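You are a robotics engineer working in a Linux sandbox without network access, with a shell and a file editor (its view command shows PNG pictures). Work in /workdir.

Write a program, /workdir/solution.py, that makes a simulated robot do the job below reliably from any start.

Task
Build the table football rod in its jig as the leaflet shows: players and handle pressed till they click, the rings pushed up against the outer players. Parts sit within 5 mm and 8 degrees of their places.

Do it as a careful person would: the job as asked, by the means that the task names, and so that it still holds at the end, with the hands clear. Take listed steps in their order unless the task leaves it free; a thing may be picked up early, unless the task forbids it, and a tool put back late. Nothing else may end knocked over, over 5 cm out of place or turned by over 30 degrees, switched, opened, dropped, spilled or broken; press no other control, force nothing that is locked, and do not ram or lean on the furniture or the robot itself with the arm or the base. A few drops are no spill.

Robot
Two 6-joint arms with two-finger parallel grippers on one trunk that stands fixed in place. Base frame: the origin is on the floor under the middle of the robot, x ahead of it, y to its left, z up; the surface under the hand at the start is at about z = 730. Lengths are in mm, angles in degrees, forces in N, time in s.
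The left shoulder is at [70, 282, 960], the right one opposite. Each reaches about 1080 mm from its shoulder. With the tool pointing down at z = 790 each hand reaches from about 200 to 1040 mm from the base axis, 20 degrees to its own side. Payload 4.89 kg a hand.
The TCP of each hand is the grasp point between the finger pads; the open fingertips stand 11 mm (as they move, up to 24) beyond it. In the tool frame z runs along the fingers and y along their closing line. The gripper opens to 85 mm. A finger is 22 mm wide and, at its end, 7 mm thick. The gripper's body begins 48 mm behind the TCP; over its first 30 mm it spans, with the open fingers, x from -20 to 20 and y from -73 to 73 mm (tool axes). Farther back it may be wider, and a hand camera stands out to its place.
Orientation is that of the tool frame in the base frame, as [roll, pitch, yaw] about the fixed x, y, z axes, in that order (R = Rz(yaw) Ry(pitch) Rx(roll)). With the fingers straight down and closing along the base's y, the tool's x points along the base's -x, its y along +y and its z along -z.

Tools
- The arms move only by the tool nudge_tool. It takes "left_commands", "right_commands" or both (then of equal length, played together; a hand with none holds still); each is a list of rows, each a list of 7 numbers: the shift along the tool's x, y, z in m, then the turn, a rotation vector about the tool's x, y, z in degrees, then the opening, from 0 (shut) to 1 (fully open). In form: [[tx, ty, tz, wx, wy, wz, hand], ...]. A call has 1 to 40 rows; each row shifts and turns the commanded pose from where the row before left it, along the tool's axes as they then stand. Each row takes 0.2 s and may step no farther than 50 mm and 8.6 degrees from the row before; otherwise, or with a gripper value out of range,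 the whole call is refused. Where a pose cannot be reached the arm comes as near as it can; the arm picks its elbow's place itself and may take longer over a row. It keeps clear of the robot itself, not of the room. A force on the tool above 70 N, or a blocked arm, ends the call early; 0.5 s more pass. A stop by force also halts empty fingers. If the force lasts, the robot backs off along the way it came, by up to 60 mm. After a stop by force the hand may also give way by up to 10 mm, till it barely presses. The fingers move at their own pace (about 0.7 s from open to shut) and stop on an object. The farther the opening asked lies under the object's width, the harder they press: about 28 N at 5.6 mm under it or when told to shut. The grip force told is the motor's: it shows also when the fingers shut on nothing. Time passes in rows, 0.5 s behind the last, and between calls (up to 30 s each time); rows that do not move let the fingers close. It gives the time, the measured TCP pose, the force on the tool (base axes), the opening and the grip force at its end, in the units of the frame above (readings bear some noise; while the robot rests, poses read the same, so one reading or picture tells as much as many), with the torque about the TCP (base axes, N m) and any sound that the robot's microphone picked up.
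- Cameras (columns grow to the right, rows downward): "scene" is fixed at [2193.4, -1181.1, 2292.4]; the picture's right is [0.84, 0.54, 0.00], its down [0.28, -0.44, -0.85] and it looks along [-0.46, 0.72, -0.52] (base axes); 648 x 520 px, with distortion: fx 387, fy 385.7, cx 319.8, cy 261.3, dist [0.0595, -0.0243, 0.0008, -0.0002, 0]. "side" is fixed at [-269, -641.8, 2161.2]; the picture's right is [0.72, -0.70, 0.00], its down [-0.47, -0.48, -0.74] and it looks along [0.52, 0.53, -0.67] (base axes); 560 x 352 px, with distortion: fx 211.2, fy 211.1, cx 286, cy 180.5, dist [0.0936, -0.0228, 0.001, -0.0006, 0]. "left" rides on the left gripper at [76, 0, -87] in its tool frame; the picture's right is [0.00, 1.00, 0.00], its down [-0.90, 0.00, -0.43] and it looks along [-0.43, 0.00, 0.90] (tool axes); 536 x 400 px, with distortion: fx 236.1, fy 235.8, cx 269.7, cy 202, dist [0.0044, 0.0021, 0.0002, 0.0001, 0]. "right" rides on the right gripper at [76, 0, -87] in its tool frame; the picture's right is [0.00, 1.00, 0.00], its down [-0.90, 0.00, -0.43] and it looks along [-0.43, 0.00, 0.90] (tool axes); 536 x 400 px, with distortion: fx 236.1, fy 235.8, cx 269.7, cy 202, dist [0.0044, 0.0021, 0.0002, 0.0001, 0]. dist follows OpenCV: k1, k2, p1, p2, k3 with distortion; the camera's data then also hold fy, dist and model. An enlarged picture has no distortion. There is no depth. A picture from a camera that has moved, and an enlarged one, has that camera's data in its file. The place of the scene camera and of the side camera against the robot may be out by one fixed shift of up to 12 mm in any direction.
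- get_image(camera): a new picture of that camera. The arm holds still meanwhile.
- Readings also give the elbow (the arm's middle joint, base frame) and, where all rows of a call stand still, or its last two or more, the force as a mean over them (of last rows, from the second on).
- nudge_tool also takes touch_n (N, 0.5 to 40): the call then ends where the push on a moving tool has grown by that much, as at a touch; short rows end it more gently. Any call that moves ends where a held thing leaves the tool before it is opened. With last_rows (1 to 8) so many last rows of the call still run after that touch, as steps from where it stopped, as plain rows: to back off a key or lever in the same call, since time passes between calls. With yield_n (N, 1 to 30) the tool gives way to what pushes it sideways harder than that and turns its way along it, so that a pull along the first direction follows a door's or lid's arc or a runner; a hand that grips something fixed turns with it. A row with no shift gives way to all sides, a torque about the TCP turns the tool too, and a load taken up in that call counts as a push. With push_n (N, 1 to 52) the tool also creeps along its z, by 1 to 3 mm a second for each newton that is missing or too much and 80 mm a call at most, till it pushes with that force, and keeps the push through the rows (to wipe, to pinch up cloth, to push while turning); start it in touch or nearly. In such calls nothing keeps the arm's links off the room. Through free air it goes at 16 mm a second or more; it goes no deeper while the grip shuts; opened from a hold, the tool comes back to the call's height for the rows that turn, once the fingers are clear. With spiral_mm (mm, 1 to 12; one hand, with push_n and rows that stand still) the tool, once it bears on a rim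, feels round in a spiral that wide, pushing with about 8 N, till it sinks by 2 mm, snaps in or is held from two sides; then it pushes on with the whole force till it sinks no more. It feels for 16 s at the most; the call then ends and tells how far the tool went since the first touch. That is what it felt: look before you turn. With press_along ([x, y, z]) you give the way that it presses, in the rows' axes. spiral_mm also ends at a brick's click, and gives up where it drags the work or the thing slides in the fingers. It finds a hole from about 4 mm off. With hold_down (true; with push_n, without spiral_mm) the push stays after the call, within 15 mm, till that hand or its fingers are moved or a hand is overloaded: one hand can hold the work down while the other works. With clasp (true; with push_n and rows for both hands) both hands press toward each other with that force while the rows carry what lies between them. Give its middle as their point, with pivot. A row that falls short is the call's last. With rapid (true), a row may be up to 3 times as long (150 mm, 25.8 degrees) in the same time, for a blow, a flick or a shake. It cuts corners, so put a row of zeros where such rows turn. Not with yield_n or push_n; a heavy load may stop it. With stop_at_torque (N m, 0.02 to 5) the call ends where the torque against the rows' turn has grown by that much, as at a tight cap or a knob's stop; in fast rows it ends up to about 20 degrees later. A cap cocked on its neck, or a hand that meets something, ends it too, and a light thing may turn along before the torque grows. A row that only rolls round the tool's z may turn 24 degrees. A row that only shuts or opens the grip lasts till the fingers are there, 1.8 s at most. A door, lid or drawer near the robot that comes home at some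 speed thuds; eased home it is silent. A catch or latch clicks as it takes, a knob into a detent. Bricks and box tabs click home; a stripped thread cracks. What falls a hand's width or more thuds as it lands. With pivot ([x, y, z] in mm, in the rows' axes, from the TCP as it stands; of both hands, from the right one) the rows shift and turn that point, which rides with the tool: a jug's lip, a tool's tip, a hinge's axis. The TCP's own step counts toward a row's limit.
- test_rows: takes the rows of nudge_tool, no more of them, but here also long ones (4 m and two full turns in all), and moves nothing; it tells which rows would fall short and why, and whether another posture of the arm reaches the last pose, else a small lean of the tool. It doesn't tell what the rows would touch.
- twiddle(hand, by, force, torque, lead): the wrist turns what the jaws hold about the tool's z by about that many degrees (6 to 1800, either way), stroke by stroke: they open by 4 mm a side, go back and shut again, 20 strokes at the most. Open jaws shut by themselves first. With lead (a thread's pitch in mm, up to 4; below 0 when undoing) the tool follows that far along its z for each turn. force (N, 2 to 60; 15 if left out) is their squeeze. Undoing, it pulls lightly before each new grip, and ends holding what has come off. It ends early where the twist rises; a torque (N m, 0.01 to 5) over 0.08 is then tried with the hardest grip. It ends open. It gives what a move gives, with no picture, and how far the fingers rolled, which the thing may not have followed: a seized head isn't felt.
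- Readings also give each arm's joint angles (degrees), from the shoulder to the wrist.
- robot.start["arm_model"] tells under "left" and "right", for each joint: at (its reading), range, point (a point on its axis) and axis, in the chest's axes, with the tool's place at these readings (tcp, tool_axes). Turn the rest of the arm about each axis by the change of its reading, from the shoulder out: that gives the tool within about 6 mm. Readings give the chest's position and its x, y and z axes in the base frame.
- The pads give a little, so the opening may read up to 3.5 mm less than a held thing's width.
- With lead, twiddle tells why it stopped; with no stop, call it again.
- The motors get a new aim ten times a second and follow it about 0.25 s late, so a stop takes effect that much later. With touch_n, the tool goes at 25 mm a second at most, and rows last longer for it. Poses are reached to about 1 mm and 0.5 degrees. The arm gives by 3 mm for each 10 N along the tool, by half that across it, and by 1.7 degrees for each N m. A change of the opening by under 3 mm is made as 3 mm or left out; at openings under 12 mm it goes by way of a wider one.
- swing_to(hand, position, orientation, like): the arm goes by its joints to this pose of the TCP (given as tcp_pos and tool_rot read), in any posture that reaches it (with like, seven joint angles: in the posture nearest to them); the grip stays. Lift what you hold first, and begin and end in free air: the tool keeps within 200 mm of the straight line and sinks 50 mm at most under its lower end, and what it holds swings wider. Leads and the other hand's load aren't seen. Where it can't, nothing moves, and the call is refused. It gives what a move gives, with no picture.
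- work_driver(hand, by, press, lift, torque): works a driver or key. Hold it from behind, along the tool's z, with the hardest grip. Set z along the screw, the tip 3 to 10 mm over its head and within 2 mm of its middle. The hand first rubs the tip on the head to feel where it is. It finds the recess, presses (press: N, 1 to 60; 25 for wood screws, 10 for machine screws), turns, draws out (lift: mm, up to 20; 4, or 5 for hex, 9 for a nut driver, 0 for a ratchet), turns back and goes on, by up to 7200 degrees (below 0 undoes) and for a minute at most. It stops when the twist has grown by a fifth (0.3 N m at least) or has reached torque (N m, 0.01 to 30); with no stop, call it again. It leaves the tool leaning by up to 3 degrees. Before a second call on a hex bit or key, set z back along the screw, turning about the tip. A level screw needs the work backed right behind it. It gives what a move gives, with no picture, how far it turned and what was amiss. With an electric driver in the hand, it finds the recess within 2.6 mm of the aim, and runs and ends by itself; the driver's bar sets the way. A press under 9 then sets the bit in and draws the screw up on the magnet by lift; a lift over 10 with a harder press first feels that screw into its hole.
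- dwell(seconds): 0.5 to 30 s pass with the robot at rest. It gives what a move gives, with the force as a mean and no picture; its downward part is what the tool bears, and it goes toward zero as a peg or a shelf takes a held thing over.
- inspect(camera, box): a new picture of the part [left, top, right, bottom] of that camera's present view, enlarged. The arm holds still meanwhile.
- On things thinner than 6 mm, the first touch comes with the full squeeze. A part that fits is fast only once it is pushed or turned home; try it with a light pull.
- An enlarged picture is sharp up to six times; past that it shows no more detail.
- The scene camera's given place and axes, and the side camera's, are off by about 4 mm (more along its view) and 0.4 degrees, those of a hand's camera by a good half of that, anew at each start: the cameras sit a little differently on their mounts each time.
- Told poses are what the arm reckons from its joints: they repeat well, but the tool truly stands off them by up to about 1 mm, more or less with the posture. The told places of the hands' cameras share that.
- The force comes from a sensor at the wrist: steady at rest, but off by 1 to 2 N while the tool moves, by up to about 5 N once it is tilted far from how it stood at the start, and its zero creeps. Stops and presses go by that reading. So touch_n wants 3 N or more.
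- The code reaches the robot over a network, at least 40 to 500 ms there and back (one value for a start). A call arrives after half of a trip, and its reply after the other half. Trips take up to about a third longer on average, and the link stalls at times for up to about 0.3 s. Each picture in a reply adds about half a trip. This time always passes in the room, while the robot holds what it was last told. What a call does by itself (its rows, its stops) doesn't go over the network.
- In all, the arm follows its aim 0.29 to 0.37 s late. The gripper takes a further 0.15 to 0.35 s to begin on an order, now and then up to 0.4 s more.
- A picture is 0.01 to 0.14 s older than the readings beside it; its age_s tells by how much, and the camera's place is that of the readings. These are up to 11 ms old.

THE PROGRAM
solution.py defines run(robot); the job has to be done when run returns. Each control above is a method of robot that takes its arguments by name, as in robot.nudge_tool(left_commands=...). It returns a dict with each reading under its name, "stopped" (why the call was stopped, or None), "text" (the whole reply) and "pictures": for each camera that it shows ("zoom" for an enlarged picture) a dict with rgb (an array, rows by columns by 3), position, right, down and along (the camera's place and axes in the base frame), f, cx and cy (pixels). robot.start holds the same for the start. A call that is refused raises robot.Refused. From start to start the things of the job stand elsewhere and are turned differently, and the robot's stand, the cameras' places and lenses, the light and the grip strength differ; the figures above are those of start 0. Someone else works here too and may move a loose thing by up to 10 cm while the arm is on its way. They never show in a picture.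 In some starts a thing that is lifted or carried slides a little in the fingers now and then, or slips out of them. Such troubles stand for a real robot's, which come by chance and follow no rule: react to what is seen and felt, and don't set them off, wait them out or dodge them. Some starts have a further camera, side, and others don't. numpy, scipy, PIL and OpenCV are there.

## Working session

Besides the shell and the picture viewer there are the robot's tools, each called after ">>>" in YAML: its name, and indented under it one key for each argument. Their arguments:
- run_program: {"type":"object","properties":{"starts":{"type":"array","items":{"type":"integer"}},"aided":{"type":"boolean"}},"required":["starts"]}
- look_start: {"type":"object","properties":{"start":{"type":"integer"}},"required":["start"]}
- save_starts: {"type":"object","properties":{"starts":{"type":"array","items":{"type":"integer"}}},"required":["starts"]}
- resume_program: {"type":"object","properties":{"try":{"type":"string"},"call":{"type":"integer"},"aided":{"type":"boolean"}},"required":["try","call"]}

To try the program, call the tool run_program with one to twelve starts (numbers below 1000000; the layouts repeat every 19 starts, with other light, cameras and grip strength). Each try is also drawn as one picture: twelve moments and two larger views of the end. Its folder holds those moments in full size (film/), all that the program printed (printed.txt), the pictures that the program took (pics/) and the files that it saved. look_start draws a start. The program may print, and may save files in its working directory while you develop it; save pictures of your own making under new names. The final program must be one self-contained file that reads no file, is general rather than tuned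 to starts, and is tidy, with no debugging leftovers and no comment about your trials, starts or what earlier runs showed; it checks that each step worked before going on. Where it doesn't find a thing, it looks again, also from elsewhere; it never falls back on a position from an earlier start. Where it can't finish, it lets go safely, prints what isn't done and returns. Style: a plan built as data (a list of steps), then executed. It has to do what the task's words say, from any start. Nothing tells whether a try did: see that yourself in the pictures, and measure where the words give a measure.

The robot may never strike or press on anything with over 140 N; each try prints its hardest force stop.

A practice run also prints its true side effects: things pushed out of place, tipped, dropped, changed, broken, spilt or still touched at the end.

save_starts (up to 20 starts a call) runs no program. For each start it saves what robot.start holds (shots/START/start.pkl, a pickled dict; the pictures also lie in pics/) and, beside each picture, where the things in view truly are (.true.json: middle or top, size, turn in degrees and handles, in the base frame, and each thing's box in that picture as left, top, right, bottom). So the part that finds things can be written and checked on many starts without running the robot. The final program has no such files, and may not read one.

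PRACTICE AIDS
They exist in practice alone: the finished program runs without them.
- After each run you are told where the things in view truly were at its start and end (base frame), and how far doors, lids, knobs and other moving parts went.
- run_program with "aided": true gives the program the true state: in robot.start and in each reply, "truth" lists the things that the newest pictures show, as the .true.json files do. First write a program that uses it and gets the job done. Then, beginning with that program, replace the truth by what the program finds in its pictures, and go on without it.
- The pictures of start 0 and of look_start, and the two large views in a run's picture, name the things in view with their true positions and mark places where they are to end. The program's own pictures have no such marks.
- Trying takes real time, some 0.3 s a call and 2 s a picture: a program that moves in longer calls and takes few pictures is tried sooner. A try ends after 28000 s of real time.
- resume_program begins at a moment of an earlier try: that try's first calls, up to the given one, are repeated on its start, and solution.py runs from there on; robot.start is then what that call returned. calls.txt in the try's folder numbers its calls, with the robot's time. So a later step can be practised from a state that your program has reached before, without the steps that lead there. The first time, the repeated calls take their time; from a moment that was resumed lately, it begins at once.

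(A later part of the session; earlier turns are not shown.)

```bash
cd /workdir && ls && wc -l src/* && cat build.sh && cat src/p0_*.py src/p1_*.py src/p2_*.py
```

```text
bak
brief.sh
build.sh
bundle.py
cal.pkl
cases.pkl
cases.py
coldev.py
core.py
dev.py
dimfit.py
edit.py
exp1.py
fit3.pkl
fit3.py
fit4.pkl
fit4.py
fit5.py
fit6.py
fitjig.py
fitparts.py
fitparts2.py
fitshell.py
jigpar.pkl
lay.py
lib0.py
lib1.py
mapdev.py
mont.py
off.py
pics
res.py
rp.py
runs
shots
solution.py
src
stage1.py
start0
t1.py
t10.py
t11.py
t12.py
t13.py
t14.py
t15.py
t16.py
t17.py
t18.py
t19.py
t2.py
t20.py
t21.py
t3.py
t4.py
t5.py
t6.py
t7.py
t8.py
t9.py
v
vis.py
  165 src/dbg.py
  173 src/old_rest.py
   86 src/p0_pose.py
  189 src/p1_shape.py
  167 src/p2_picture.py
  130 src/p3_sight.py
  229 src/p4_parts.py
  155 src/p5_arm.py
  496 src/p6_job.py
   61 src/p7_plan.py
   58 src/x_arm0.py
 1909 total
cd /workdir; cat src/p[0-7]_*.py src/dbg.py > solution.py; python3 -c "import ast;ast.parse(open('solution.py').read())"; python3 -m pyflakes solution.py 2>/dev/null; wc -l solution.py
from dataclasses import dataclass
from functools import cached_property, lru_cache
from itertools import islice, product

import cv2
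import numpy as np
from scipy.spatial.transform import Rotation

TABLE = 730.0
BOARD, PEDESTAL, AXIS = 12.0, 31.0, 45.0    # heights in the jig
NESTS = (190, 0, -190)                      # along the jig, from left to right
GROOVE = 20.0                               # from a shell's origin toward its head
COLLARS = 35.0                              # from the rod's middle to the middle between its collars


# ------------------------------------------------------------------ poses

def frame(shift=(0, 0, 0), turn=(0, 0, 0)):
    """A 4x4 pose from a shift (mm) and a rotation vector (degrees)."""
    pose = np.eye(4)
    pose[:3, :3] = cv2.Rodrigues(np.radians(np.asarray(turn, float)))[0]
    pose[:3, 3] = shift
    return pose


def level(position, yaw=0.0):
    return frame(position, (0, 0, yaw))


def tool_pose(position, yaw=0.0, tilt=0.0):
    """Fingers down and the camera looking toward `yaw`; a positive tilt swings the camera in over the fingers."""
    return level(position, yaw) @ frame(turn=(0, 180 + tilt, 0))


def raised(pose, by):
    return frame((0, 0, by)) @ pose


def backed(tool, by):
    """The tool drawn back along its fingers."""
    return tool @ frame((0, 0, -by))


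def inverse(pose):
    return np.linalg.inv(pose)


def carry(pose, points):
    return np.asarray(points, float) @ pose[:3, :3].T + pose[:3, 3]


def turn_of(pose):
    return Rotation.from_matrix(pose[:3, :3]).as_rotvec(degrees=True)


def yaw_of(pose):
    return np.degrees(np.arctan2(-pose[0, 1], pose[1, 1]))


def angle(a, b):
    return np.degrees(np.arccos(np.clip(dot(a, b), -1, 1)))


def distance(a, b):
    return np.linalg.norm(a[:3, 3] - b[:3, 3])


def slight(change, size):
    """Whether a change of pose is under so many mm and degrees."""
    return max(np.linalg.norm(change[:3, 3]), np.linalg.norm(turn_of(change))) < size


def lying(pose, along, height, yaw):
    """Spreads in a part's own axes for doubts along the table, in height and about the vertical."""
    up = pose[2, :3] ** 2
    return np.sqrt(np.r_[along ** 2 * (1 - up) + height ** 2 * up, yaw ** 2 * up])


def unit(vectors):
    return vectors / np.maximum(np.linalg.norm(vectors, axis=-1, keepdims=True), 1e-9)


def dot(a, b):
    return (a * b).sum(-1)


# ------------------------------------------------------------------ shapes

class Shape:
    """Short edges to match in pictures, and the solids that hide things or stand in their way."""

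    def __init__(self, contrast=0.1):
        self.contrast = contrast          # the step in log colour that its edges are sure to make
        self.edges = np.zeros((0, 14))    # both ends, the normals of both faces, rounding, shows as a crease
        self.solids = np.zeros((0, 7))    # low corner, high corner, largest radius about x

    def edge(self, a, b, normals, rounding=0.0, crease=False, piece=8.0):
        cuts = np.linspace(a, b, max(1, round(np.linalg.norm(np.subtract(b, a)) / piece)) + 1)
        pieces = [np.r_[p, q, normals[0], normals[1], rounding, crease] for p, q in zip(cuts, cuts[1:])]
        self.edges = np.vstack([self.edges, *pieces])

    def solid(self, low, high, radius=np.inf):
        self.solids = np.vstack([self.solids, np.r_[low, high, radius]])
        return self

    def box(self, xs, ys, zs, rounding, creases=False, piece=8.0):
        low, high = np.array([sorted(xs), sorted(ys), sorted(zs)], float).T
        inner, axes = (low + rounding, high - rounding), np.eye(3)
        for i, j in ((1, 2), (0, 2), (0, 1)):
            for si, sj in ((0, 0), (0, 1), (1, 0), (1, 1)):
                a, b = inner[0].copy(), inner[1].copy()
                a[i] = b[i] = inner[si][i]
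                a[j] = b[j] = inner[sj][j]
                self.edge(a, b, (axes[i] * (2 * si - 1), axes[j] * (2 * sj - 1)), rounding, creases, piece)
        return self.solid(low + 0.3 * (1 + rounding), high - 0.3 * (1 + rounding))

    def mark(self, corners):
        """A flat, upward-facing polygon of another colour."""
        for a, b in zip(corners, np.roll(corners, -1, axis=0)):
            self.edge(a, b, ((0, 0, 1), (0, 0, 1)), crease=True)
        return self

    def dot_mark(self, centre, radius):
        angles = np.arange(8) * np.pi / 4
        return self.mark(centre + 1.04 * radius * np.stack([np.cos(angles), np.sin(angles), 0 * angles], 1))

    def lathe(self, profile, creases=(), piece=8.0, sides=36):
        """A body turned about x; the profile's (x, radius) points run over the outside from low x to high x."""
        angles = np.arange(sides + 1) * 2 * np.pi / sides
        spokes = np.stack([0 * angles, np.cos(angles), np.sin(angles)], 1) * 2 / (1 + np.cos(np.pi / sides))
        middles, axis, faces = unit(spokes[1:] + spokes[:-1]), np.eye(3)[0], []
        for (x0, r0), (x1, r1) in zip(profile, profile[1:]):
            faces.append(unit(middles * (x1 - x0) - axis * (r1 - r0)))
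            if x1 - x0 > 1.5:
                self.solid((x0 + 0.01, -r0, -r0), (x1 - 0.01, r0, r0), min(r0, r1) - 0.4)
                for k in range(sides):
                    self.edge(axis * x0 + spokes[k] * r0, axis * x1 + spokes[k] * r1,
                              (faces[-1][k - 1], faces[-1][k]), piece=piece)
        for n, (x, r) in enumerate(profile[1:-1]):
            for k in range(sides):
                self.edge(axis * x + spokes[k] * r, axis * x + spokes[k + 1] * r,
                          (faces[n][k], faces[n + 1][k]), crease=n + 1 in creases)
        return self

    def outline(self, eye):
        """Both ends of the edges that show from the eye."""
        a, b, first, second = (self.edges[:, k:k + 3] for k in (0, 3, 6, 9))
        sight = unit(eye - (a + b) / 2)
        facing = np.stack([dot(first, sight), dot(second, sight)])
        shown = (facing.prod(0) < 0) | ((facing.min(0) > 0.1) & (self.edges[:, 13] > 0))
        outward = unit(np.cross(b - a, sight))
        outward *= (np.sign(dot(outward, first + second)) * self.edges[:, 12])[:, None]
        return np.stack([a + outward, b + outward])[:, shown]

    def points(self):
        """Points all over it, just under its skin."""
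        return (self.edges[:, :3] - 1.5 * unit(self.edges[:, 6:9] + self.edges[:, 9:12]))[::3]

    def cuts(self, starts, ends):
        """Which of the straight stretches pass through a solid."""
        start, ray = starts[:, None], (ends - starts)[:, None] + 1e-9
        low, high = (self.solids[:, :3] - start) / ray, (self.solids[:, 3:6] - start) / ray
        enter = np.maximum(np.minimum(low, high).max(-1), 0)
        leave = np.minimum(np.maximum(low, high).min(-1), 1)
        start, ray = start[..., 1:], ray[..., 1:]
        nearest = np.clip(-dot(start, ray) / dot(ray, ray), enter, leave)
        off_axis = np.linalg.norm(start + nearest[..., None] * ray, axis=-1)
        return ((enter < leave) & (off_axis < self.solids[:, 6])).any(1)


def blocked(starts, ends, things):
    """Which stretches pass through one of the things."""
    hit = np.zeros(len(starts), bool)
    for thing in things:
        hit |= thing.kind.shape.cuts(carry(inverse(thing.pose), starts), carry(inverse(thing.pose), ends))
    return hit


def clear(points, way, things):
    """Whether points that ride with the tool get along the way without touching one of the things."""
    stations = [carry(pose, points) for pose in way]
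    return not any(blocked(a, b, things).any() for a, b in zip(stations, stations[1:]))


def fingertip(opening):
    """How far the fingertips stand beyond the TCP."""
    return float(np.interp(opening, [0, 25, 35, 51, 70, 85], [24.1, 24.0, 23.5, 21.0, 16.5, 11.3]))


def gripper_shape(opening):
    shape, tip, pad = Shape(), fingertip(opening), opening / 2
    for x, ys, zs in ((12, (pad - 0.5, pad + 9), (tip - 45, tip + 0.5)),
                      (12, (pad, pad + 15), (tip - 45, tip - 12)),
                      (15, (pad, pad + 23), (-60, tip - 30)),
                      (21, (pad, pad + 33), (-60, tip - 42)),
                      (21, (pad / 2, max(pad + 33, 60)), (-60, min(tip - 58, -40)))):
        shape.solid((-x, ys[0], zs[0]), (x, ys[1], zs[1])).solid((-x, -ys[1], zs[0]), (x, -ys[0], zs[1]))
    return shape.solid((-21, -60, -80), (21, 60, -48)).solid((-38, -70, -140), (38, 70, -72))


@lru_cache
def hand_points(opening):
    """Points all over the leading faces of the gripper, its camera and the wrist."""
    boxes = gripper_shape(opening).solid((38, -30, -140), (105, 30, -70)).solid((-60, -60, -260), (60, 60, -140)).solids
    return np.array([(x, y, box[5]) for box in boxes
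                     for x in np.linspace(box[0], box[3], int(box[3] - box[0]) // 9 + 2)
                     for y in np.linspace(box[1], box[4], int(box[4] - box[1]) // 9 + 2)])


def leaflet_shape():
    """A tent card; the origin lies at the middle of its front foot."""
    shape = Shape()
    for z in range(0, 265, 15):
        shape.solid((0.364 * z - 3, -215, z), (196 - 0.364 * z, 215, z + 15))
    return shape


def jig_shape():
    """x runs toward the players' heads and y to the left, from the table under the middle player."""
    shape = Shape().box((-75, 69.5), (-224.8, 224.8), (0, BOARD), 0.7, piece=16)
    for y in NESTS:
        shape.box((-20.1, 42.6), (y - 16.25, y + 16.25), (2, PEDESTAL), 0.1, creases=True, piece=11)
        for back, end, mouth, half in ((-71.2, -64.6, -36.6, 12.85), (69.3, 65, 45.9, 11)):
            shape.box((end, back), (y - half - 6.9, y + half + 6.9), (2, 40), 0.7, piece=12)
            for side in (-1, 1):
                shape.box((end, mouth), (y + side * half, y + side * (half + 6.9)), (2, 40), 0.7, piece=12)
    for x, y in product((-20.4, 54.6), (-125, 125)):
        shape.dot_mark((x, y, BOARD + 0.8), 4)
    for low, high in (((99, -290, 0), (134, 208, 4)), ((158, -220, 0), (194, 140, 4)),     # the rings' channel, the rod's stand
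                      ((158, 128, 0), (194, 142, 27)), ((158, -222, 0), (194, -208, 27))):
        shape.solid(low, high)
    return shape


def shell_shape(front):
    """x runs from the boot to the head; the origin lies under the foot of the shirt."""
    shape, cuts = Shape(), (-63.2, -47.75, -31.85, -20, 0, 43, 64.7)
    halves, roundings = (11.9, 9.9, 10.5, 14, 17.05, 9.5), (1.3, 2, 2.1, 2.4, 3.1, 3)
    depths = (12.7, 8.9, 9.1, 14, 14, 9.4) if front else (9.4, 8.9, 8.6, 14, 14, 8.8)
    for xs, half, depth, rounding in zip(zip(cuts, cuts[1:]), halves, depths, roundings):
        shape.box(xs, (-half, half), (0, depth) if front else (14 - depth, 14), rounding, piece=7)
    x, _, z = shape.edges[:, :3].T / 2 + shape.edges[:, 3:6].T / 2
    shape.edges = shape.edges[(np.abs(x - GROOVE) > 10) | ((z > 7) == front)]
    face, normal = (0, (0, 0, -1)) if front else (14, (0, 0, 1))
    for x in (GROOVE - 8.3, GROOVE + 8.3):
        shape.edge((x, -14, face), (x, 14, face), (normal, normal), crease=True)
    if front:
        return shape.mark([(23.85, -14.5, 14.1), (31, -14.5, 14.1), (31, 14.5, 14.1), (23.85, 14.5, 14.1)])
    return shape.dot_mark((-10.2, 0, 17), 2.3)


def ring_shape(bore, profile):
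    first, last = profile[0][0], profile[-1][0]
    return Shape().lathe([(first + 1, bore), (first, bore), *profile, (last, bore), (last - 1, bore)],
                         creases=(1, 2, len(profile) + 1, len(profile) + 2), piece=5)


def bevelled(radius, half):
    return [(-half, radius - 0.75), (0.75 - half, radius), (half - 0.75, radius), (half, radius - 0.75)]


def rod_shape():
    """The collars lie toward -x."""
    shape = Shape(0.03).lathe([(-300, 0), (-300, 6.8), (-298, 8), (298, 8), (300, 6.8), (300, 0)], piece=12)
    for x in (-COLLARS - 19.25, -COLLARS + 19.25):
        shape.lathe([(x - 1, 8), (x - 1, 10.5), (x + 1, 10.5), (x + 1, 8)])
    return shape


def handle_shape():
    """The mouth lies toward -x."""
    return Shape().lathe([(-49, 8.4), (-49.9, 8.4), (-49.9, 15), (-47, 16.2), (-41.6, 16.05), (-34, 13.6), (10, 16.15),
                          (25, 16.2), (40.5, 15.8), (47.4, 13.8), (49.9, 12.3), (49.9, 0)], creases=(1,), piece=6)


# ------------------------------------------------------------------ matching shapes to pictures

def ramp(value, low, high):
    return np.clip((value - low) / (high - low), 0, 1)


def colour_shares(rgb):
    """How much each pixel looks like each material, judged against the green of the table so that light cancels."""
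    red, green, blue = np.moveaxis(np.log(cv2.GaussianBlur(rgb, (0, 0), 0.7) + 8), -1, 0)
    table = (green - red > 0.15) & (green - blue > 0.03) & (green > np.log(45))
    a, b, light = (value - (np.median(value[table]) if table.sum() > 500 else usual)
                   for value, usual in ((red - green, -0.35), (blue - green, -0.22), (green, np.log(135))))
    hue, shade = a + 0.33 * b, light - 1.1 * b    # both stay the same in a shadow
    green = ramp(hue, 0.32, 0.18) * ramp(b, 0.3, 0.15)
    shares = {"green": green,
              "other": 1 - green,
              "red": ramp(hue, 0.75, 1.15) * ramp(light + a, -0.6, -0.2),
              "white": ramp(light + 2 * b, -0.1, 1.1) * ramp(hue, 0.1, 0.25) * ramp(hue, 0.9, 0.6),
              "black": ramp(light + np.maximum(np.maximum(a - 0.45, b - 0.25), 0), -0.25, -0.65) * ramp(shade, -0.5, -0.9),
              "blue": ramp(b - a, 0.35, 0.65),
              "wood": ramp(hue, 0.2, 0.35) * ramp(hue, 1.1, 0.85) * ramp(shade, -0.5, -0.1),
              "brown": ramp(hue, 0.35, 0.5) * ramp(hue, 1.4, 1.1) * ramp(shade, 0.3, -0.4) * ramp(shade, -1.3, -0.9)}
    return {name: np.float32(share) for name, share in shares.items()}


class Picture:
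    """A hand camera's picture. `mount` is the camera's offset from its told place, shared by all its pictures."""

    def __init__(self, data, mount, gripper):
        self.rgb = np.asarray(data["rgb"], np.float32)
        self.told = frame(data["position"])
        axes = np.column_stack([data["right"], data["down"], data["along"]])
        self.told[:3, :3] = Rotation.from_matrix(axes).as_matrix()
        self.mount, self.gripper = mount, gripper
        self.focal = np.array([data["f"], data.get("fy", data["f"])], float)
        self.centre = np.array([data["cx"], data["cy"]], float)
        self.dist = data.get("dist", np.zeros(5))
        self.tone = cv2.GaussianBlur(np.log(self.rgb + 25), (0, 0), 0.7)

    @cached_property
    def plain_colours(self):
        return colour_shares(self.rgb)

    @cached_property
    def colours(self):
        return self.plain_colours

    @property
    def pose(self):
        return self.told @ self.mount

    def project(self, points):
        local = carry(inverse(self.pose), points)
        x, y = np.moveaxis(local[..., :2] / np.maximum(local[..., 2:], 1), -1, 0)
        k1, k2, p1, p2, k3 = self.dist
        r2 = np.minimum(x * x + y * y, 2.2)
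        scale = 1 + r2 * (k1 + r2 * (k2 + r2 * k3))
        bent = np.stack([x * scale + 2 * p1 * x * y + p2 * (r2 + 2 * x * x),
                         y * scale + 2 * p2 * x * y + p1 * (r2 + 2 * y * y)], -1)
        return self.centre + self.focal * bent

    def sees(self, points, hiders=()):
        pixels = self.project(points)
        seen = ((pixels > 2) & (pixels < np.array(self.rgb.shape[1::-1]) - 3)).all(-1)
        seen[seen] = ~blocked(points[seen], self.pose[:3, 3], [self.gripper, *hiders])
        return seen

    def fade(self, things, to):
        """Weakens the colours where the things show, and at the border."""
        weight = np.pad(np.ones(np.subtract(self.rgb.shape[:2], 2), np.float32), 1)
        for thing in things:
            for solid in thing.kind.shape.solids:
                corners = carry(thing.pose, list(product(*zip(solid[:3], solid[3:6]))))
                if carry(inverse(self.pose), corners)[:, 2].min() > 10:
                    cv2.fillConvexPoly(weight, cv2.convexHull(np.int32(self.project(corners))), to)
        self.colours = {colour: share * weight for colour, share in self.colours.items()}

    @staticmethod
    def sample(image, pixels):
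        flat = pixels.reshape(-1, pixels.shape[-2], 2).astype(np.float32)
        values = cv2.remap(image, flat, None, cv2.INTER_LINEAR, borderMode=cv2.BORDER_REPLICATE)
        return values.reshape(*pixels.shape[:-1], -1)

    def visible_edges(self, thing, hiders):
        a, b = carry(thing.pose, thing.kind.shape.outline(carry(inverse(thing.pose), self.pose[:3, 3])))
        hiders = [thing, *hiders]
        keep = self.sees(0.8 * a + 0.2 * b, hiders) & self.sees(0.2 * a + 0.8 * b, hiders)
        keep &= np.linalg.norm(self.project(a) - self.project(b), axis=1) > 1
        return a[keep], b[keep]

    def across_edges(self, a, b, pose, offsets, width):
        """The step in colour at offsets (mm) across each edge a-b, the size of a pixel there, and how the
        edge's offset changes with small moves of the shape at `pose` and of the camera."""
        middle, pa, pb = (a + b) / 2, self.project(a), self.project(b)
        normal = unit(pb - pa)[:, ::-1] * [1, -1]
        pixel = np.maximum(carry(inverse(self.pose), middle)[:, 2], 30) / self.focal[0]
        line = pa[:, None] + np.linspace(0.1, 0.9, 7)[:, None] * (pb - pa)[:, None]
        grid = line[:, :, None] + offsets[:, None] * (normal / pixel[:, None])[:, None, None]
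        reach = (np.maximum(0.7, width / pixel)[:, None] * normal)[:, None, None]
        step = (self.sample(self.tone, grid + reach) - self.sample(self.tone, grid - reach)).mean(1)
        moves = [about @ frame(d[:3], d[3:]) @ inverse(about)
                 for about, size in ((pose, 0.01), (self.pose, -0.01)) for d in np.eye(6) * size]
        slopes = [dot(self.project(carry(move, middle)) - self.project(middle), normal) * pixel / 0.01 for move in moves]
        return np.linalg.norm(step, axis=-1), pixel, np.stack(slopes, 1)


def locate(pictures, kind, guess, loose, hiders=(), loose_mount=(0, 0, 0, 0, 0, 0)):
    """Matches a shape's edges, starting from a guess with the spreads `loose` (mm and degrees, in its own axes).

    Gives the pose and the share of edges that are borne out. With `loose_mount` it also corrects the camera's mount.
    """
    spread, state = np.r_[loose, loose_mount].astype(float), np.zeros(12)
    mount, chance = pictures[0].mount.copy(), np.random.default_rng(0)

    def apply():
        shift = state * spread
        pictures[0].mount[:] = mount @ frame(shift[6:9], shift[9:])
        return guess @ frame(shift[:3], shift[3:6])

    def measure(offsets, width):
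        pose = apply()
        edges = [(picture, *picture.visible_edges(Thing(kind, pose), hiders)) for picture in pictures]
        found = [picture.across_edges(a, b, pose, offsets, width) for picture, a, b in edges if len(a)]
        if sum(len(steps) for steps, _, _ in found) < 6:
            raise LookupError
        steps, pixel, slopes = (np.concatenate(values) for values in zip(*found))
        return steps / kind.shape.contrast, pixel, slopes * spread

    try:
        _, pixel, slopes = measure(np.zeros(1), 0.2)
        doubt, fine = np.sqrt((slopes ** 2).sum(1).mean()), max(0.3, 0.5 * np.median(pixel))
        for scale in (1.0, 0.5, 0.25, 0.12):
            if doubt * scale > fine:
                offsets = np.linspace(-1, 1, 61) * 3 * doubt * scale
                steps, _, slopes = measure(offsets, 0.2 + 0.15 * doubt * scale)
                tries = chance.normal(size=(4000, 12)) * scale * np.linspace(0, 1, 4000)[:, None] ** 0.2
                index = np.clip(np.rint(30 + tries @ slopes.T / (offsets[1] - offsets[0])), 0, 60).astype(int)
                score = np.log1p(np.minimum(steps, 5))[np.arange(len(steps)), index].mean(1)
                state += tries[np.argmax(score - 0.01 * (((state + tries) ** 2) * (spread > 0)).sum(1))]
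        for reach in np.array([4.0, 2.5, 2.0]) * fine:
            offsets = np.linspace(-1.3, 1.3, 27) * reach
            steps, pixel, slopes = measure(offsets, 0.2)
            found, weight = strongest_steps(steps, offsets, reach)
            noise, change = np.hypot(0.15, 0.25 * pixel), np.zeros(12)
            for softness in (3.0, 2.0, 1.5, 1.2, 1.0, 1.0):
                miss = (found - slopes @ change) / noise
                trust = 0.3 * weight / noise ** 2 / (1 + (miss / softness) ** 2)
                normal = slopes.T @ (slopes * trust[:, None]) + np.eye(12)
                change = np.linalg.solve(normal, slopes.T @ (trust * found) - state)
            state += change
    except LookupError:
        state[:] = 0
        return apply(), 0.0
    return apply(), float(np.mean(weight * (np.abs(miss) < 2.2)))


def strongest_steps(steps, offsets, reach):
    """For each edge the offset of its best peak, and how clear that is (0 to 1)."""
    inner = steps[:, 1:-1]
    peaks = (inner >= steps[:, :-2]) & (inner > steps[:, 2:])
    score = peaks * np.sqrt(np.minimum(inner, 5)) * np.exp(-0.7 * (offsets[1:-1] / reach) ** 2)
    best, rows = score.argmax(1) + 1, np.arange(len(steps))
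    before, top, after = (steps[rows, best + k] for k in (-1, 0, 1))
    between = np.clip(0.5 * (before - after) / np.minimum(before - 2 * top + after, -1e-9), -1, 1)
    return offsets[best] + between * (offsets[1] - offsets[0]), (score.max(1) > 0) * top ** 2 / (top ** 2 + 0.36)
```

```bash
cd /workdir && cat src/p3_*.py src/p4_*.py
```

```text
# ------------------------------------------------------------------ spotting things by their colours

class TopView:
    """The colour shares on a level plane, averaged over the pictures so that moving shadows and glints fade."""

    CORNER, SIZE, CELL = np.array([100.0, -860.0]), (520, 800), 2.0

    def __init__(self, pictures, height):
        self.height, self.layers, self.shares = height, [], {}
        cells = np.moveaxis(np.indices(np.array(self.SIZE) // 4), 0, -1) * 4 + 1.5
        spots = np.dstack([cells * self.CELL + self.CORNER, np.full(cells.shape[:2], height)])
        for picture in pictures:
            steepness = unit(picture.pose[:3, 3] - spots)[..., 2]
            seen = steepness > 0.5
            seen[seen] = picture.sees(spots[seen])
            weight = cv2.erode(seen.astype(np.uint8), np.ones((2, 2))) * steepness ** 6
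            pixels, weight = (cv2.resize(np.float32(a), self.SIZE[::-1]) for a in (picture.project(spots), weight))
            self.layers.append((picture, pixels, weight))

    def share(self, colour):
        """NaN where no picture shows the plane."""
        if colour not in self.shares:
            total = sum(weight for _, _, weight in self.layers)
            summed = sum(weight * picture.sample(picture.colours[colour], pixels)[..., 0]
                         for picture, pixels, weight in self.layers)
            self.shares[colour] = summed / np.where(total > 0.01, total, np.nan)
        return self.shares[colour]

    def at(self, colour, points):
        cells = np.clip(np.rint((points[:, :2] - self.CORNER) / self.CELL), 0, np.subtract(self.SIZE, 1)).astype(int)
        return self.share(colour)[cells[:, 0], cells[:, 1]]

    def table(self):
        """The cells within the outline of the green top."""
        green = cv2.morphologyEx(np.uint8(self.share("green") > 0.7), cv2.MORPH_OPEN, np.ones((13, 13)))
        return cv2.fillConvexPoly(green, cv2.convexHull(cv2.findNonZero(green)), 1) > 0 if green.any() else green > 0

    def mean(self, colour, cells, points, yaw=0.0):
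        """The mean share at the points of a thing that stands turned by `yaw` at each of the cells; NaN if unseen."""
        shifts = np.rint(points @ level((0, 0, 0), yaw)[:2, :2].T / self.CELL).astype(int) @ (self.SIZE[1], 1)
        values = self.share(colour).take((cells @ (self.SIZE[1], 1))[:, None] + shifts, mode="clip")
        count = np.isfinite(values).sum(1)
        return np.where(count >= 0.5 * len(points), np.nansum(values, 1) / np.maximum(count, 1), np.nan)

    def spot(self, looks, yaws, least, within):
        """Where the looks fit, as (score, pose) pairs from the best down. A look is a colour, the points that have it,
        and groups of points that don't."""
        anchor = looks[0][1].mean(0)
        cells = np.argwhere((self.share(looks[0][0]) > 0.3) & within)
        cells = cells[(cells % max(1, int(np.sqrt(len(cells) / 6000))) == 0).all(1)]
        scores = np.zeros((len(cells), len(yaws)))
        for k, yaw in enumerate(yaws):
            for colour, inside, outsides in looks:
                there, *around = (self.mean(colour, cells, points - anchor, yaw) for points in (inside, *outsides))
                scores[:, k] += np.nan_to_num(there - np.fmax.reduce([np.zeros(len(cells)), *around])) / len(looks)
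        found, best = [], scores.max(1)
        while len(cells) and best.max() > least:
            k = best.argmax()
            pose = level([*cells[k] * self.CELL + self.CORNER, self.height], yaws[scores[k].argmax()])
            found.append((best[k], pose @ frame([*-anchor, 0])))
            best[np.linalg.norm(cells - cells[k], axis=1) * self.CELL < 25] = 0
        return found


def fit_looks(pictures, looks, start, spreads):
    """The plane near `start` on which the looks fit best, leaning as it may, and their score there."""
    chance, states = np.random.default_rng(0), np.zeros((1, 6))

    def share(colour, points):
        placed = carry(start, states[:, None, :3] + points @ turns.transpose(0, 2, 1)[:, :2])
        in_view = [p.sees(carry(start, points @ np.eye(2, 3))).any() + 0.01 for p in pictures]
        return np.average([p.sample(p.colours[colour], p.project(placed)).mean((1, 2)) for p in pictures], 0, in_view)

    for scale in (1.6, 0.7, 0.4, 0.25, 0.15, 0.1):
        states = np.repeat(states, 3200 // len(states), axis=0)
        states += chance.normal(size=states.shape) * spreads * scale * chance.random((len(states), 1)) ** 0.5
        turns = Rotation.from_euler("xyz", states[:, 3:], degrees=True).as_matrix()
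        scores = np.mean([share(colour, inside) - np.max([0 * states[:, 0], *(share(colour, o) for o in outsides)], axis=0)
                          for colour, inside, outsides in looks], axis=0)
        best = np.argsort(-scores)[:40]
        states = states[best]
    return start @ frame(states[0, :3], turn_of(turns[best[0]])), scores.max()


def patch(xs, ys, counts=(4, 4)):
    return np.array([(x, y) for x in np.linspace(*xs, counts[0]) for y in np.linspace(*ys, counts[1])])


def block(colour, xs, half, ends=True):
    """The look of a block of one colour with less of it at its sides, and beyond its ends."""
    inner = (xs[0] + 3, xs[1] - 3)
    count = int(np.clip((xs[1] - xs[0]) // 8, 3, 30))
    outsides = [patch(inner, (y, y), (count, 1)) for y in (-half - 8, half + 8)]
    outsides += [patch((x, x), (4 - half, half - 4), (1, 5)) for x in (xs[0] - 9, xs[1] + 9) if ends]
    return colour, patch(inner, (3 - half, half - 3), (count, 5)), outsides


def flat_ring_looks(colour, bore, radius):
    spokes = np.stack([np.cos(np.arange(12) * np.pi / 6), np.sin(np.arange(12) * np.pi / 6)], 1)
    return [(colour, spokes * (bore + radius) / 2, np.split(spokes * (radius + 9), 4))]


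def shell_looks(front):
    stripe, chest = patch((26, 29), (-10, 10), (2, 5)), patch((35, 39), (-12, 12), (2, 5))
    return [block("red", (0, 22), 16.9, ends=False), block("white", (-20, 0), 13.9), block("red", (-47.6, -31.8), 9.9),
            block("black", (-64, -47.6), 12), ("red", chest, [patch((52, 58), (-6, 6), (2, 3))]),
            ("red", chest, [stripe]) if front else ("red", stripe, [])]


def rod_looks(bare):
    """`bare` is how much of each end has the plain table on both sides."""
    def line(first, last, y=0):
        return patch((first, last), (y, y), (10, 1))
    return [("other", line(-190, 190), []),
            *[("other", line(*end), [line(*end, y) for y in (-16, 16)]) for end in ((bare - 300, -292), (300 - bare, 292))],
            *[("other", line(286 * s, 296 * s), [line(304 * s, 314 * s)]) for s in (-1, 1)]]


def jig_looks():
    inside = [patch((-62, 58), (-212, 212), (2, 12)), patch((-40, 40), (-212, 212), (4, 2)), patch((0, 0), (-140, 140))]
    outsides = [patch((x, x), (-212, 212), (1, 12)) for x in (-86, 82)] + [patch((-62, 58), (y, y)) for y in (-237, 237)]
    return [("wood", np.vstack(inside), outsides), *[("green", points, [np.vstack(inside)]) for points in outsides[:2]]]


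def leaflet_looks():
    return [("other", patch((8, 20), (-200, 200), (2, 20)), [patch((-6, -12), (-200, 200), (2, 20))]),
            *[("other", patch((6, 16), (185 * s, 203 * s)), [patch((0, 10), (218 * s, 232 * s))]) for s in (-1, 1)],
            ("white", patch((8, 60), (-200, 200), (4, 20)), [])]


# ------------------------------------------------------------------ the things of the job

@dataclass(eq=False)
class Kind:
    name: str
    shape: Shape
    looks: tuple = ()
    count: int = 1
    length: float = 0.0
    radius: float = 0.0       # of a part that is round about its x
    grips: tuple = ()         # x and z of the fingertips, and the width between them
    squeeze: float = 0.0      # the opening asked for while it is held
    flat_looks: tuple = ()    # of a ring that lies on its face

    def rolled(self, by=0):
        """The part's pose about its long axis."""
        return frame(turn=(by, 0, 0)) @ frame((0, 0, 0 if self.radius else -7))

    def middle(self, pose):
        return pose @ inverse(self.rolled())


@dataclass(eq=False)
class Thing:
    kind: Kind
    pose: np.ndarray


def ring(name, colour, count, bore, profile, grip, squeeze=0.0):
    half, radius = np.max(profile, axis=0)
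    return Kind(name, ring_shape(bore, profile), [block(colour, (-half, half), radius)], count, 2 * half, radius,
                (grip,), squeeze, flat_ring_looks(colour, bore, radius))


KNEES, HIPS, CHEST, HEAD = (-34, 2.5, 20.7), (-15, 2.7, 27.9), (20, 3, 33.9), (54, 2.5, 18.6)
PEG, STRIPE = ("red", patch((-11, -9.5), (-0.7, 0.7)), 10), ("white", patch((26, 29), (-11, 11)), 7)
JIG = Kind("jig", jig_shape(), jig_looks())
LEAFLET = Kind("leaflet", leaflet_shape(), leaflet_looks())
BACK = Kind("back shell", shell_shape(False), shell_looks(False), 3, 128, grips=(HIPS, CHEST))
FRONT = Kind("front shell", shell_shape(True), shell_looks(True), 3, 128, grips=(HIPS, KNEES, HEAD))
ROD = Kind("rod", rod_shape(), rod_looks(bare=100), 1, 600, 8, ((0, -10, 16), (0, -5, 16), (25, -5, 16), (0, -3, 16)))
SPACER = ring("spacer", "white", 2, 9.2, bevelled(15.07, 6.06), (5.5, -7, 30))
BUFFER = ring("buffer", "black", 2, 8.5, [(3.5 * k - 14, 16 + k % 2) for k in range(9)], (0, -8, 33.5), squeeze=29.5)
BEARING = ring("bearing", "blue", 1, 9.2, bevelled(18.05, 10.06), (2, -9, 36))
HANDLE = Kind("handle", handle_shape(), [block("brown", (-50, 50), 16), block("brown", (-50, 50), 16, ends=False)],
              1, 100, 16, ((15, -8, 31.8), (15, -4, 31.8)))
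RINGS, SHELLS = (SPACER, BUFFER, BEARING), (BACK, FRONT)
PARTS = (ROD, *SHELLS, *RINGS, HANDLE)
ROD_PLACE = level((GROOVE, -COLLARS, AXIS), -90)


def on_rod(y):
    """The place of a ring or the handle; its x points away from the middle."""
    return level((GROOVE, y, AXIS), np.copysign(90, y))


def missing(kind, things):
    return kind.count - sum(thing.kind is kind for thing in things)


# ------------------------------------------------------------------ finding the parts

def mark_shown(pictures, colour, pose, mark, height):
    """How well each picture shows a colour at the points of a small mark on a part, give or take a little."""
    marks = patch((-1.5, 1.5), (-1.5, 1.5))[:, None] + mark
    points = carry(pose, np.dstack([marks, np.full(marks.shape[:2], height)]))
    return [(p.sample(p.plain_colours[colour], p.project(points))[..., 0] * p.sees(points)).mean(1).max() for p in pictures]


def own_colour(kind, pictures, pose, hiders):
    """How much a round part at this pose shows its own colour, in the picture where it is lit best."""
    edges, shares = kind.shape.edges, []
    points, normals = carry(pose, edges[:, :3]), unit(edges[:, 6:9] + edges[:, 9:12]) @ pose[:3, :3].T
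    for picture in pictures:
        shown = (dot(unit(picture.pose[:3, 3] - points), normals) > 0.6) & picture.sees(points, hiders)
        share = picture.sample(picture.plain_colours[kind.looks[0][0]], picture.project(points[None]))[0, shown, 0]
        shares.append(share.sum() / (len(share) + 3))
    return max(shares)


def identify(pictures, kind, guess, loose, hiders):
    """Like `locate`, with the support raised or lowered by what the colours tell: a shell's peg or stripe shows
    which face is up, the collars show which way round the rod lies, and the other parts are of one colour."""
    pose, support = locate(pictures, kind, guess, loose, hiders)
    if kind in SHELLS:
        colour, mark, rise = PEG if kind is BACK else STRIPE
        shown = np.mean(mark_shown(pictures, colour, pose, mark, 7 + np.copysign(rise, pose[2, 2])))
        return pose, support + pose[2, 2] * np.interp(shown, (0.2, 0.6), (-0.12, 0.12))
    if kind is ROD:
        shown = max(mark_shown(pictures, "black", pose, patch((-19.25, 19.25), (-5, 5), (2, 4)) - (COLLARS, 0), 8))
        return pose, support + np.interp(shown, (0.2, 0.45), (-0.3, 0))
    return pose, support + np.interp(own_colour(kind, pictures, pose, hiders), (0, 0.15, 0.55, 0.85), (-0.3, 0, 0, 0.15))


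def covered(kind, pose, things):
    """Whether the middle of a thing lies over or under one of the things."""
    points = carry(pose, [(x, y, 0) for x in np.array([-0.3, 0, 0.3]) * kind.length for y in (-7, 0, 7)])
    return blocked(points + (0, 0, 60), points - (0, 0, 60), things).mean() > 0.2


def sighting(kind):
    """The height above the table and the yaws at which a kind is sought, and the least score of its looks."""
    return ((28, np.arange(45, 136), 0.65) if kind is ROD else
            (12, np.arange(0, 360, 5), 0.5) if kind in SHELLS else (20, np.arange(0, 180, 10), 0.22))


def nearest_pictures(pictures, pose, count):
    ends = carry(pose, [(-15, 0, 0), (0, 0, 0), (15, 0, 0)])
    return sorted((p for p in pictures if p.sees(ends).all()), key=lambda p: distance(p.pose, pose))[:count]


def recognise(kind, pictures, spot, hiders):
    """The best match, as pose and support, for a part that lies about where its colours were spotted."""
    if not pictures:
        return spot, 0.0
    guess = raised(spot, -12 * (kind in SHELLS))
    turns = (0, 90) if kind in RINGS else (0, 180) if kind.radius else (0,)
    loose = (6, 4, 2, 0, 0, 1 if kind is ROD else 10 if kind.radius else 4)
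    return max((identify(pictures, kind, guess @ level((0, 0, 0), turn), loose, hiders) for turn in turns),
               key=lambda match: match[1])


def find_parts(pictures, table, within, known):
    """The parts that the pictures show lying the usual way up, apart from the known things."""
    views = {height: TopView(pictures, table + height) for height in (12, 20, 28)}
    found = []
    for group in ((ROD,), SHELLS, (BEARING, BUFFER), (SPACER,), (HANDLE,)):
        wanted, hiders, spots, matches = sum(missing(kind, known) for kind in group), known + found, [], []
        for kind in group if wanted else ():
            height, yaws, least = sighting(kind)
            spots += [(score, kind, pose) for score, pose in views[height].spot(kind.looks, yaws, least, within)]
        for score, kind, spot in sorted(spots, key=lambda spot: -spot[0]):
            if len(matches) < wanted + 3 and not covered(kind, spot, hiders[1:] + [thing for _, thing in matches]):
                pose, support = recognise(kind, nearest_pictures(pictures, spot, 2), spot, hiders)
                if support > 0.35:
                    matches.append((score + support, Thing(kind, pose)))
        for _, thing in sorted(matches, key=lambda match: -match[0]):
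            if missing(thing.kind, known + found) and not covered(thing.kind, thing.pose, (known + found)[1:]):
                found.append(thing)
    return found


def postures(kind):
    """The ways that a part may have come to rest: its looks, each with the poses that it may have on their plane."""
    if kind in SHELLS:
        return [(kind.looks[:-1], [kind.rolled(by) for by in range(0, 360, 45)])]
    if kind in RINGS:
        leaning = [level((0, 0, 0), yaw) @ frame(turn=(0, -45, 0)) for yaw in range(0, 360, 60)]
        return [(kind.looks, [level((0, 0, 0), yaw) for yaw in range(0, 180, 36)] + leaning),
                (kind.flat_looks, [frame((0, 0, -down), (0, -90, 0)) for down in (0, 6)])]
    if kind is ROD:
        return [(rod_looks(bare=30), [level((0, 0, z), yaw) for yaw in (0, 180) for z in (-7, 0, 7)])]
    return [(kind.looks, [level((0, 0, 0), yaw) for yaw in (0, 180)])]


def stray_spots(kind, views, within):
    """Where the colours of a part show, however it lies, from the likeliest place down."""
    _, yaws, least = sighting(kind)
    spots, apart = [s for looks, _ in postures(kind) for view in views for s in view.spot(looks, yaws, 0.6 * least, within)], []
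    for _, pose in sorted(spots, key=lambda spot: -spot[0]):
        if all(distance(pose, other) > 55 for other in apart):
            apart.append(pose)
    return apart


def make_out(kind, pictures, spot, known):
    """The best match, as pose and support, for a part that lies anyhow near a spot and is none of the known things."""
    def possible(match):
        points = carry(match[0], kind.shape.points())
        return np.mean(blocked(points, points, known) | (points[:, 2] < known[0].pose[2, 3])) < 0.25

    for picture in pictures:
        picture.fade([picture.gripper], 0)
        picture.fade(known[1:], 0.5)
    spreads, loose = (((12, 25, 12, 0, 0.7, 3), (3, 3, 5, 0, 1, 0.5)) if kind is ROD else
                      ((30, 30, 12, 8, 12, 120), (3, 3, 4, 0, 12, 12) if kind in RINGS else (3, 2, 4, 14, 5, 3)))
    matches = []
    for looks, poses in postures(kind):
        plane, score = fit_looks(pictures, looks, spot, spreads)
        note("   looks", kind.name, plane, score)
        plane = level(plane[:3, 3], yaw_of(plane)) if kind in RINGS else plane
        matches += [identify(pictures, kind, plane @ pose, loose, known) for pose in poses if score > 0.15]
    for count, scale in ((5, 0.8), (2, 0.4)):
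        best = sorted(filter(possible, matches), key=lambda match: match[1])[-count:]
        matches = [identify(pictures, kind, pose, np.multiply(loose, scale), known) for pose, _ in best]
    return max(filter(possible, matches), key=lambda match: match[1], default=(spot, 0.0))


# ------------------------------------------------------------------ holding the parts

@dataclass
class Hold:
    tool: np.ndarray       # in the part's axes
    width: float
    cost: float
    direct: bool = True    # whether the part can go to its place in this hold


def grip_pose(grip, yaw=0, tilt=0):
    """The tool in a part's axes."""
    x, z, width = grip
    return backed(tool_pose((x, 0, z + 11 * abs(np.sin(np.radians(tilt)))), yaw, tilt), fingertip(width))


def holds(kind):
    flips = (0, 180) if kind in (*SHELLS, ROD) else (0,)
    for (rank, tilt), (order, grip), flip in product(enumerate((0, 15, -12, 30)), enumerate(kind.grips), flips):
        yield Hold(grip_pose(grip, flip, tilt), grip[2], 8 * rank + 2 * order + flip / 180)
    if kind in RINGS:
        yield Hold(grip_pose((7.5 - kind.length / 2, -17, kind.grips[0][2]), 0, 57), kind.grips[0][2], 40)
    for roll, tilt, flip in product((0, 180, 90, -90), (0, -15, -30), flips) if kind in SHELLS else ():
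        for order, grip in enumerate(((-10, 10, 14), (35, 10, 14)) if roll % 180 else (HIPS, CHEST, KNEES, HEAD)):
            yield Hold(kind.middle(np.eye(4)) @ kind.rolled(roll) @ grip_pose(grip, flip, tilt), grip[2],
                       80 + 2 * order - tilt, direct=False)


def ways_to_take(thing, target):
    """The tool's poses on a part, with their holds, from the plainest to the most awkward."""
    kind, ways = thing.kind, []
    lean = np.radians(12 * (kind is ROD))    # away from the leaflet behind it
    rolls = range(0, 360, 12) if kind.radius else (0, 12, -12)
    for hold, end, roll in product(holds(kind), (0, 180) if kind in RINGS else (0,), rolls):
        tool = kind.middle(thing.pose) @ level((0, 0, 0), end) @ kind.rolled(roll) @ hold.tool
        slant = angle(tool[:3, 2], np.array([np.sin(lean), 0, -np.cos(lean)]))
        if slant < 46:
            ways.append((slant + hold.cost + angle(tool[:3, 1], (target @ hold.tool)[:3, 1]) / 30, tool, hold))
    return [(tool, hold) for _, tool, hold in sorted(ways, key=lambda way: way[0])]
```

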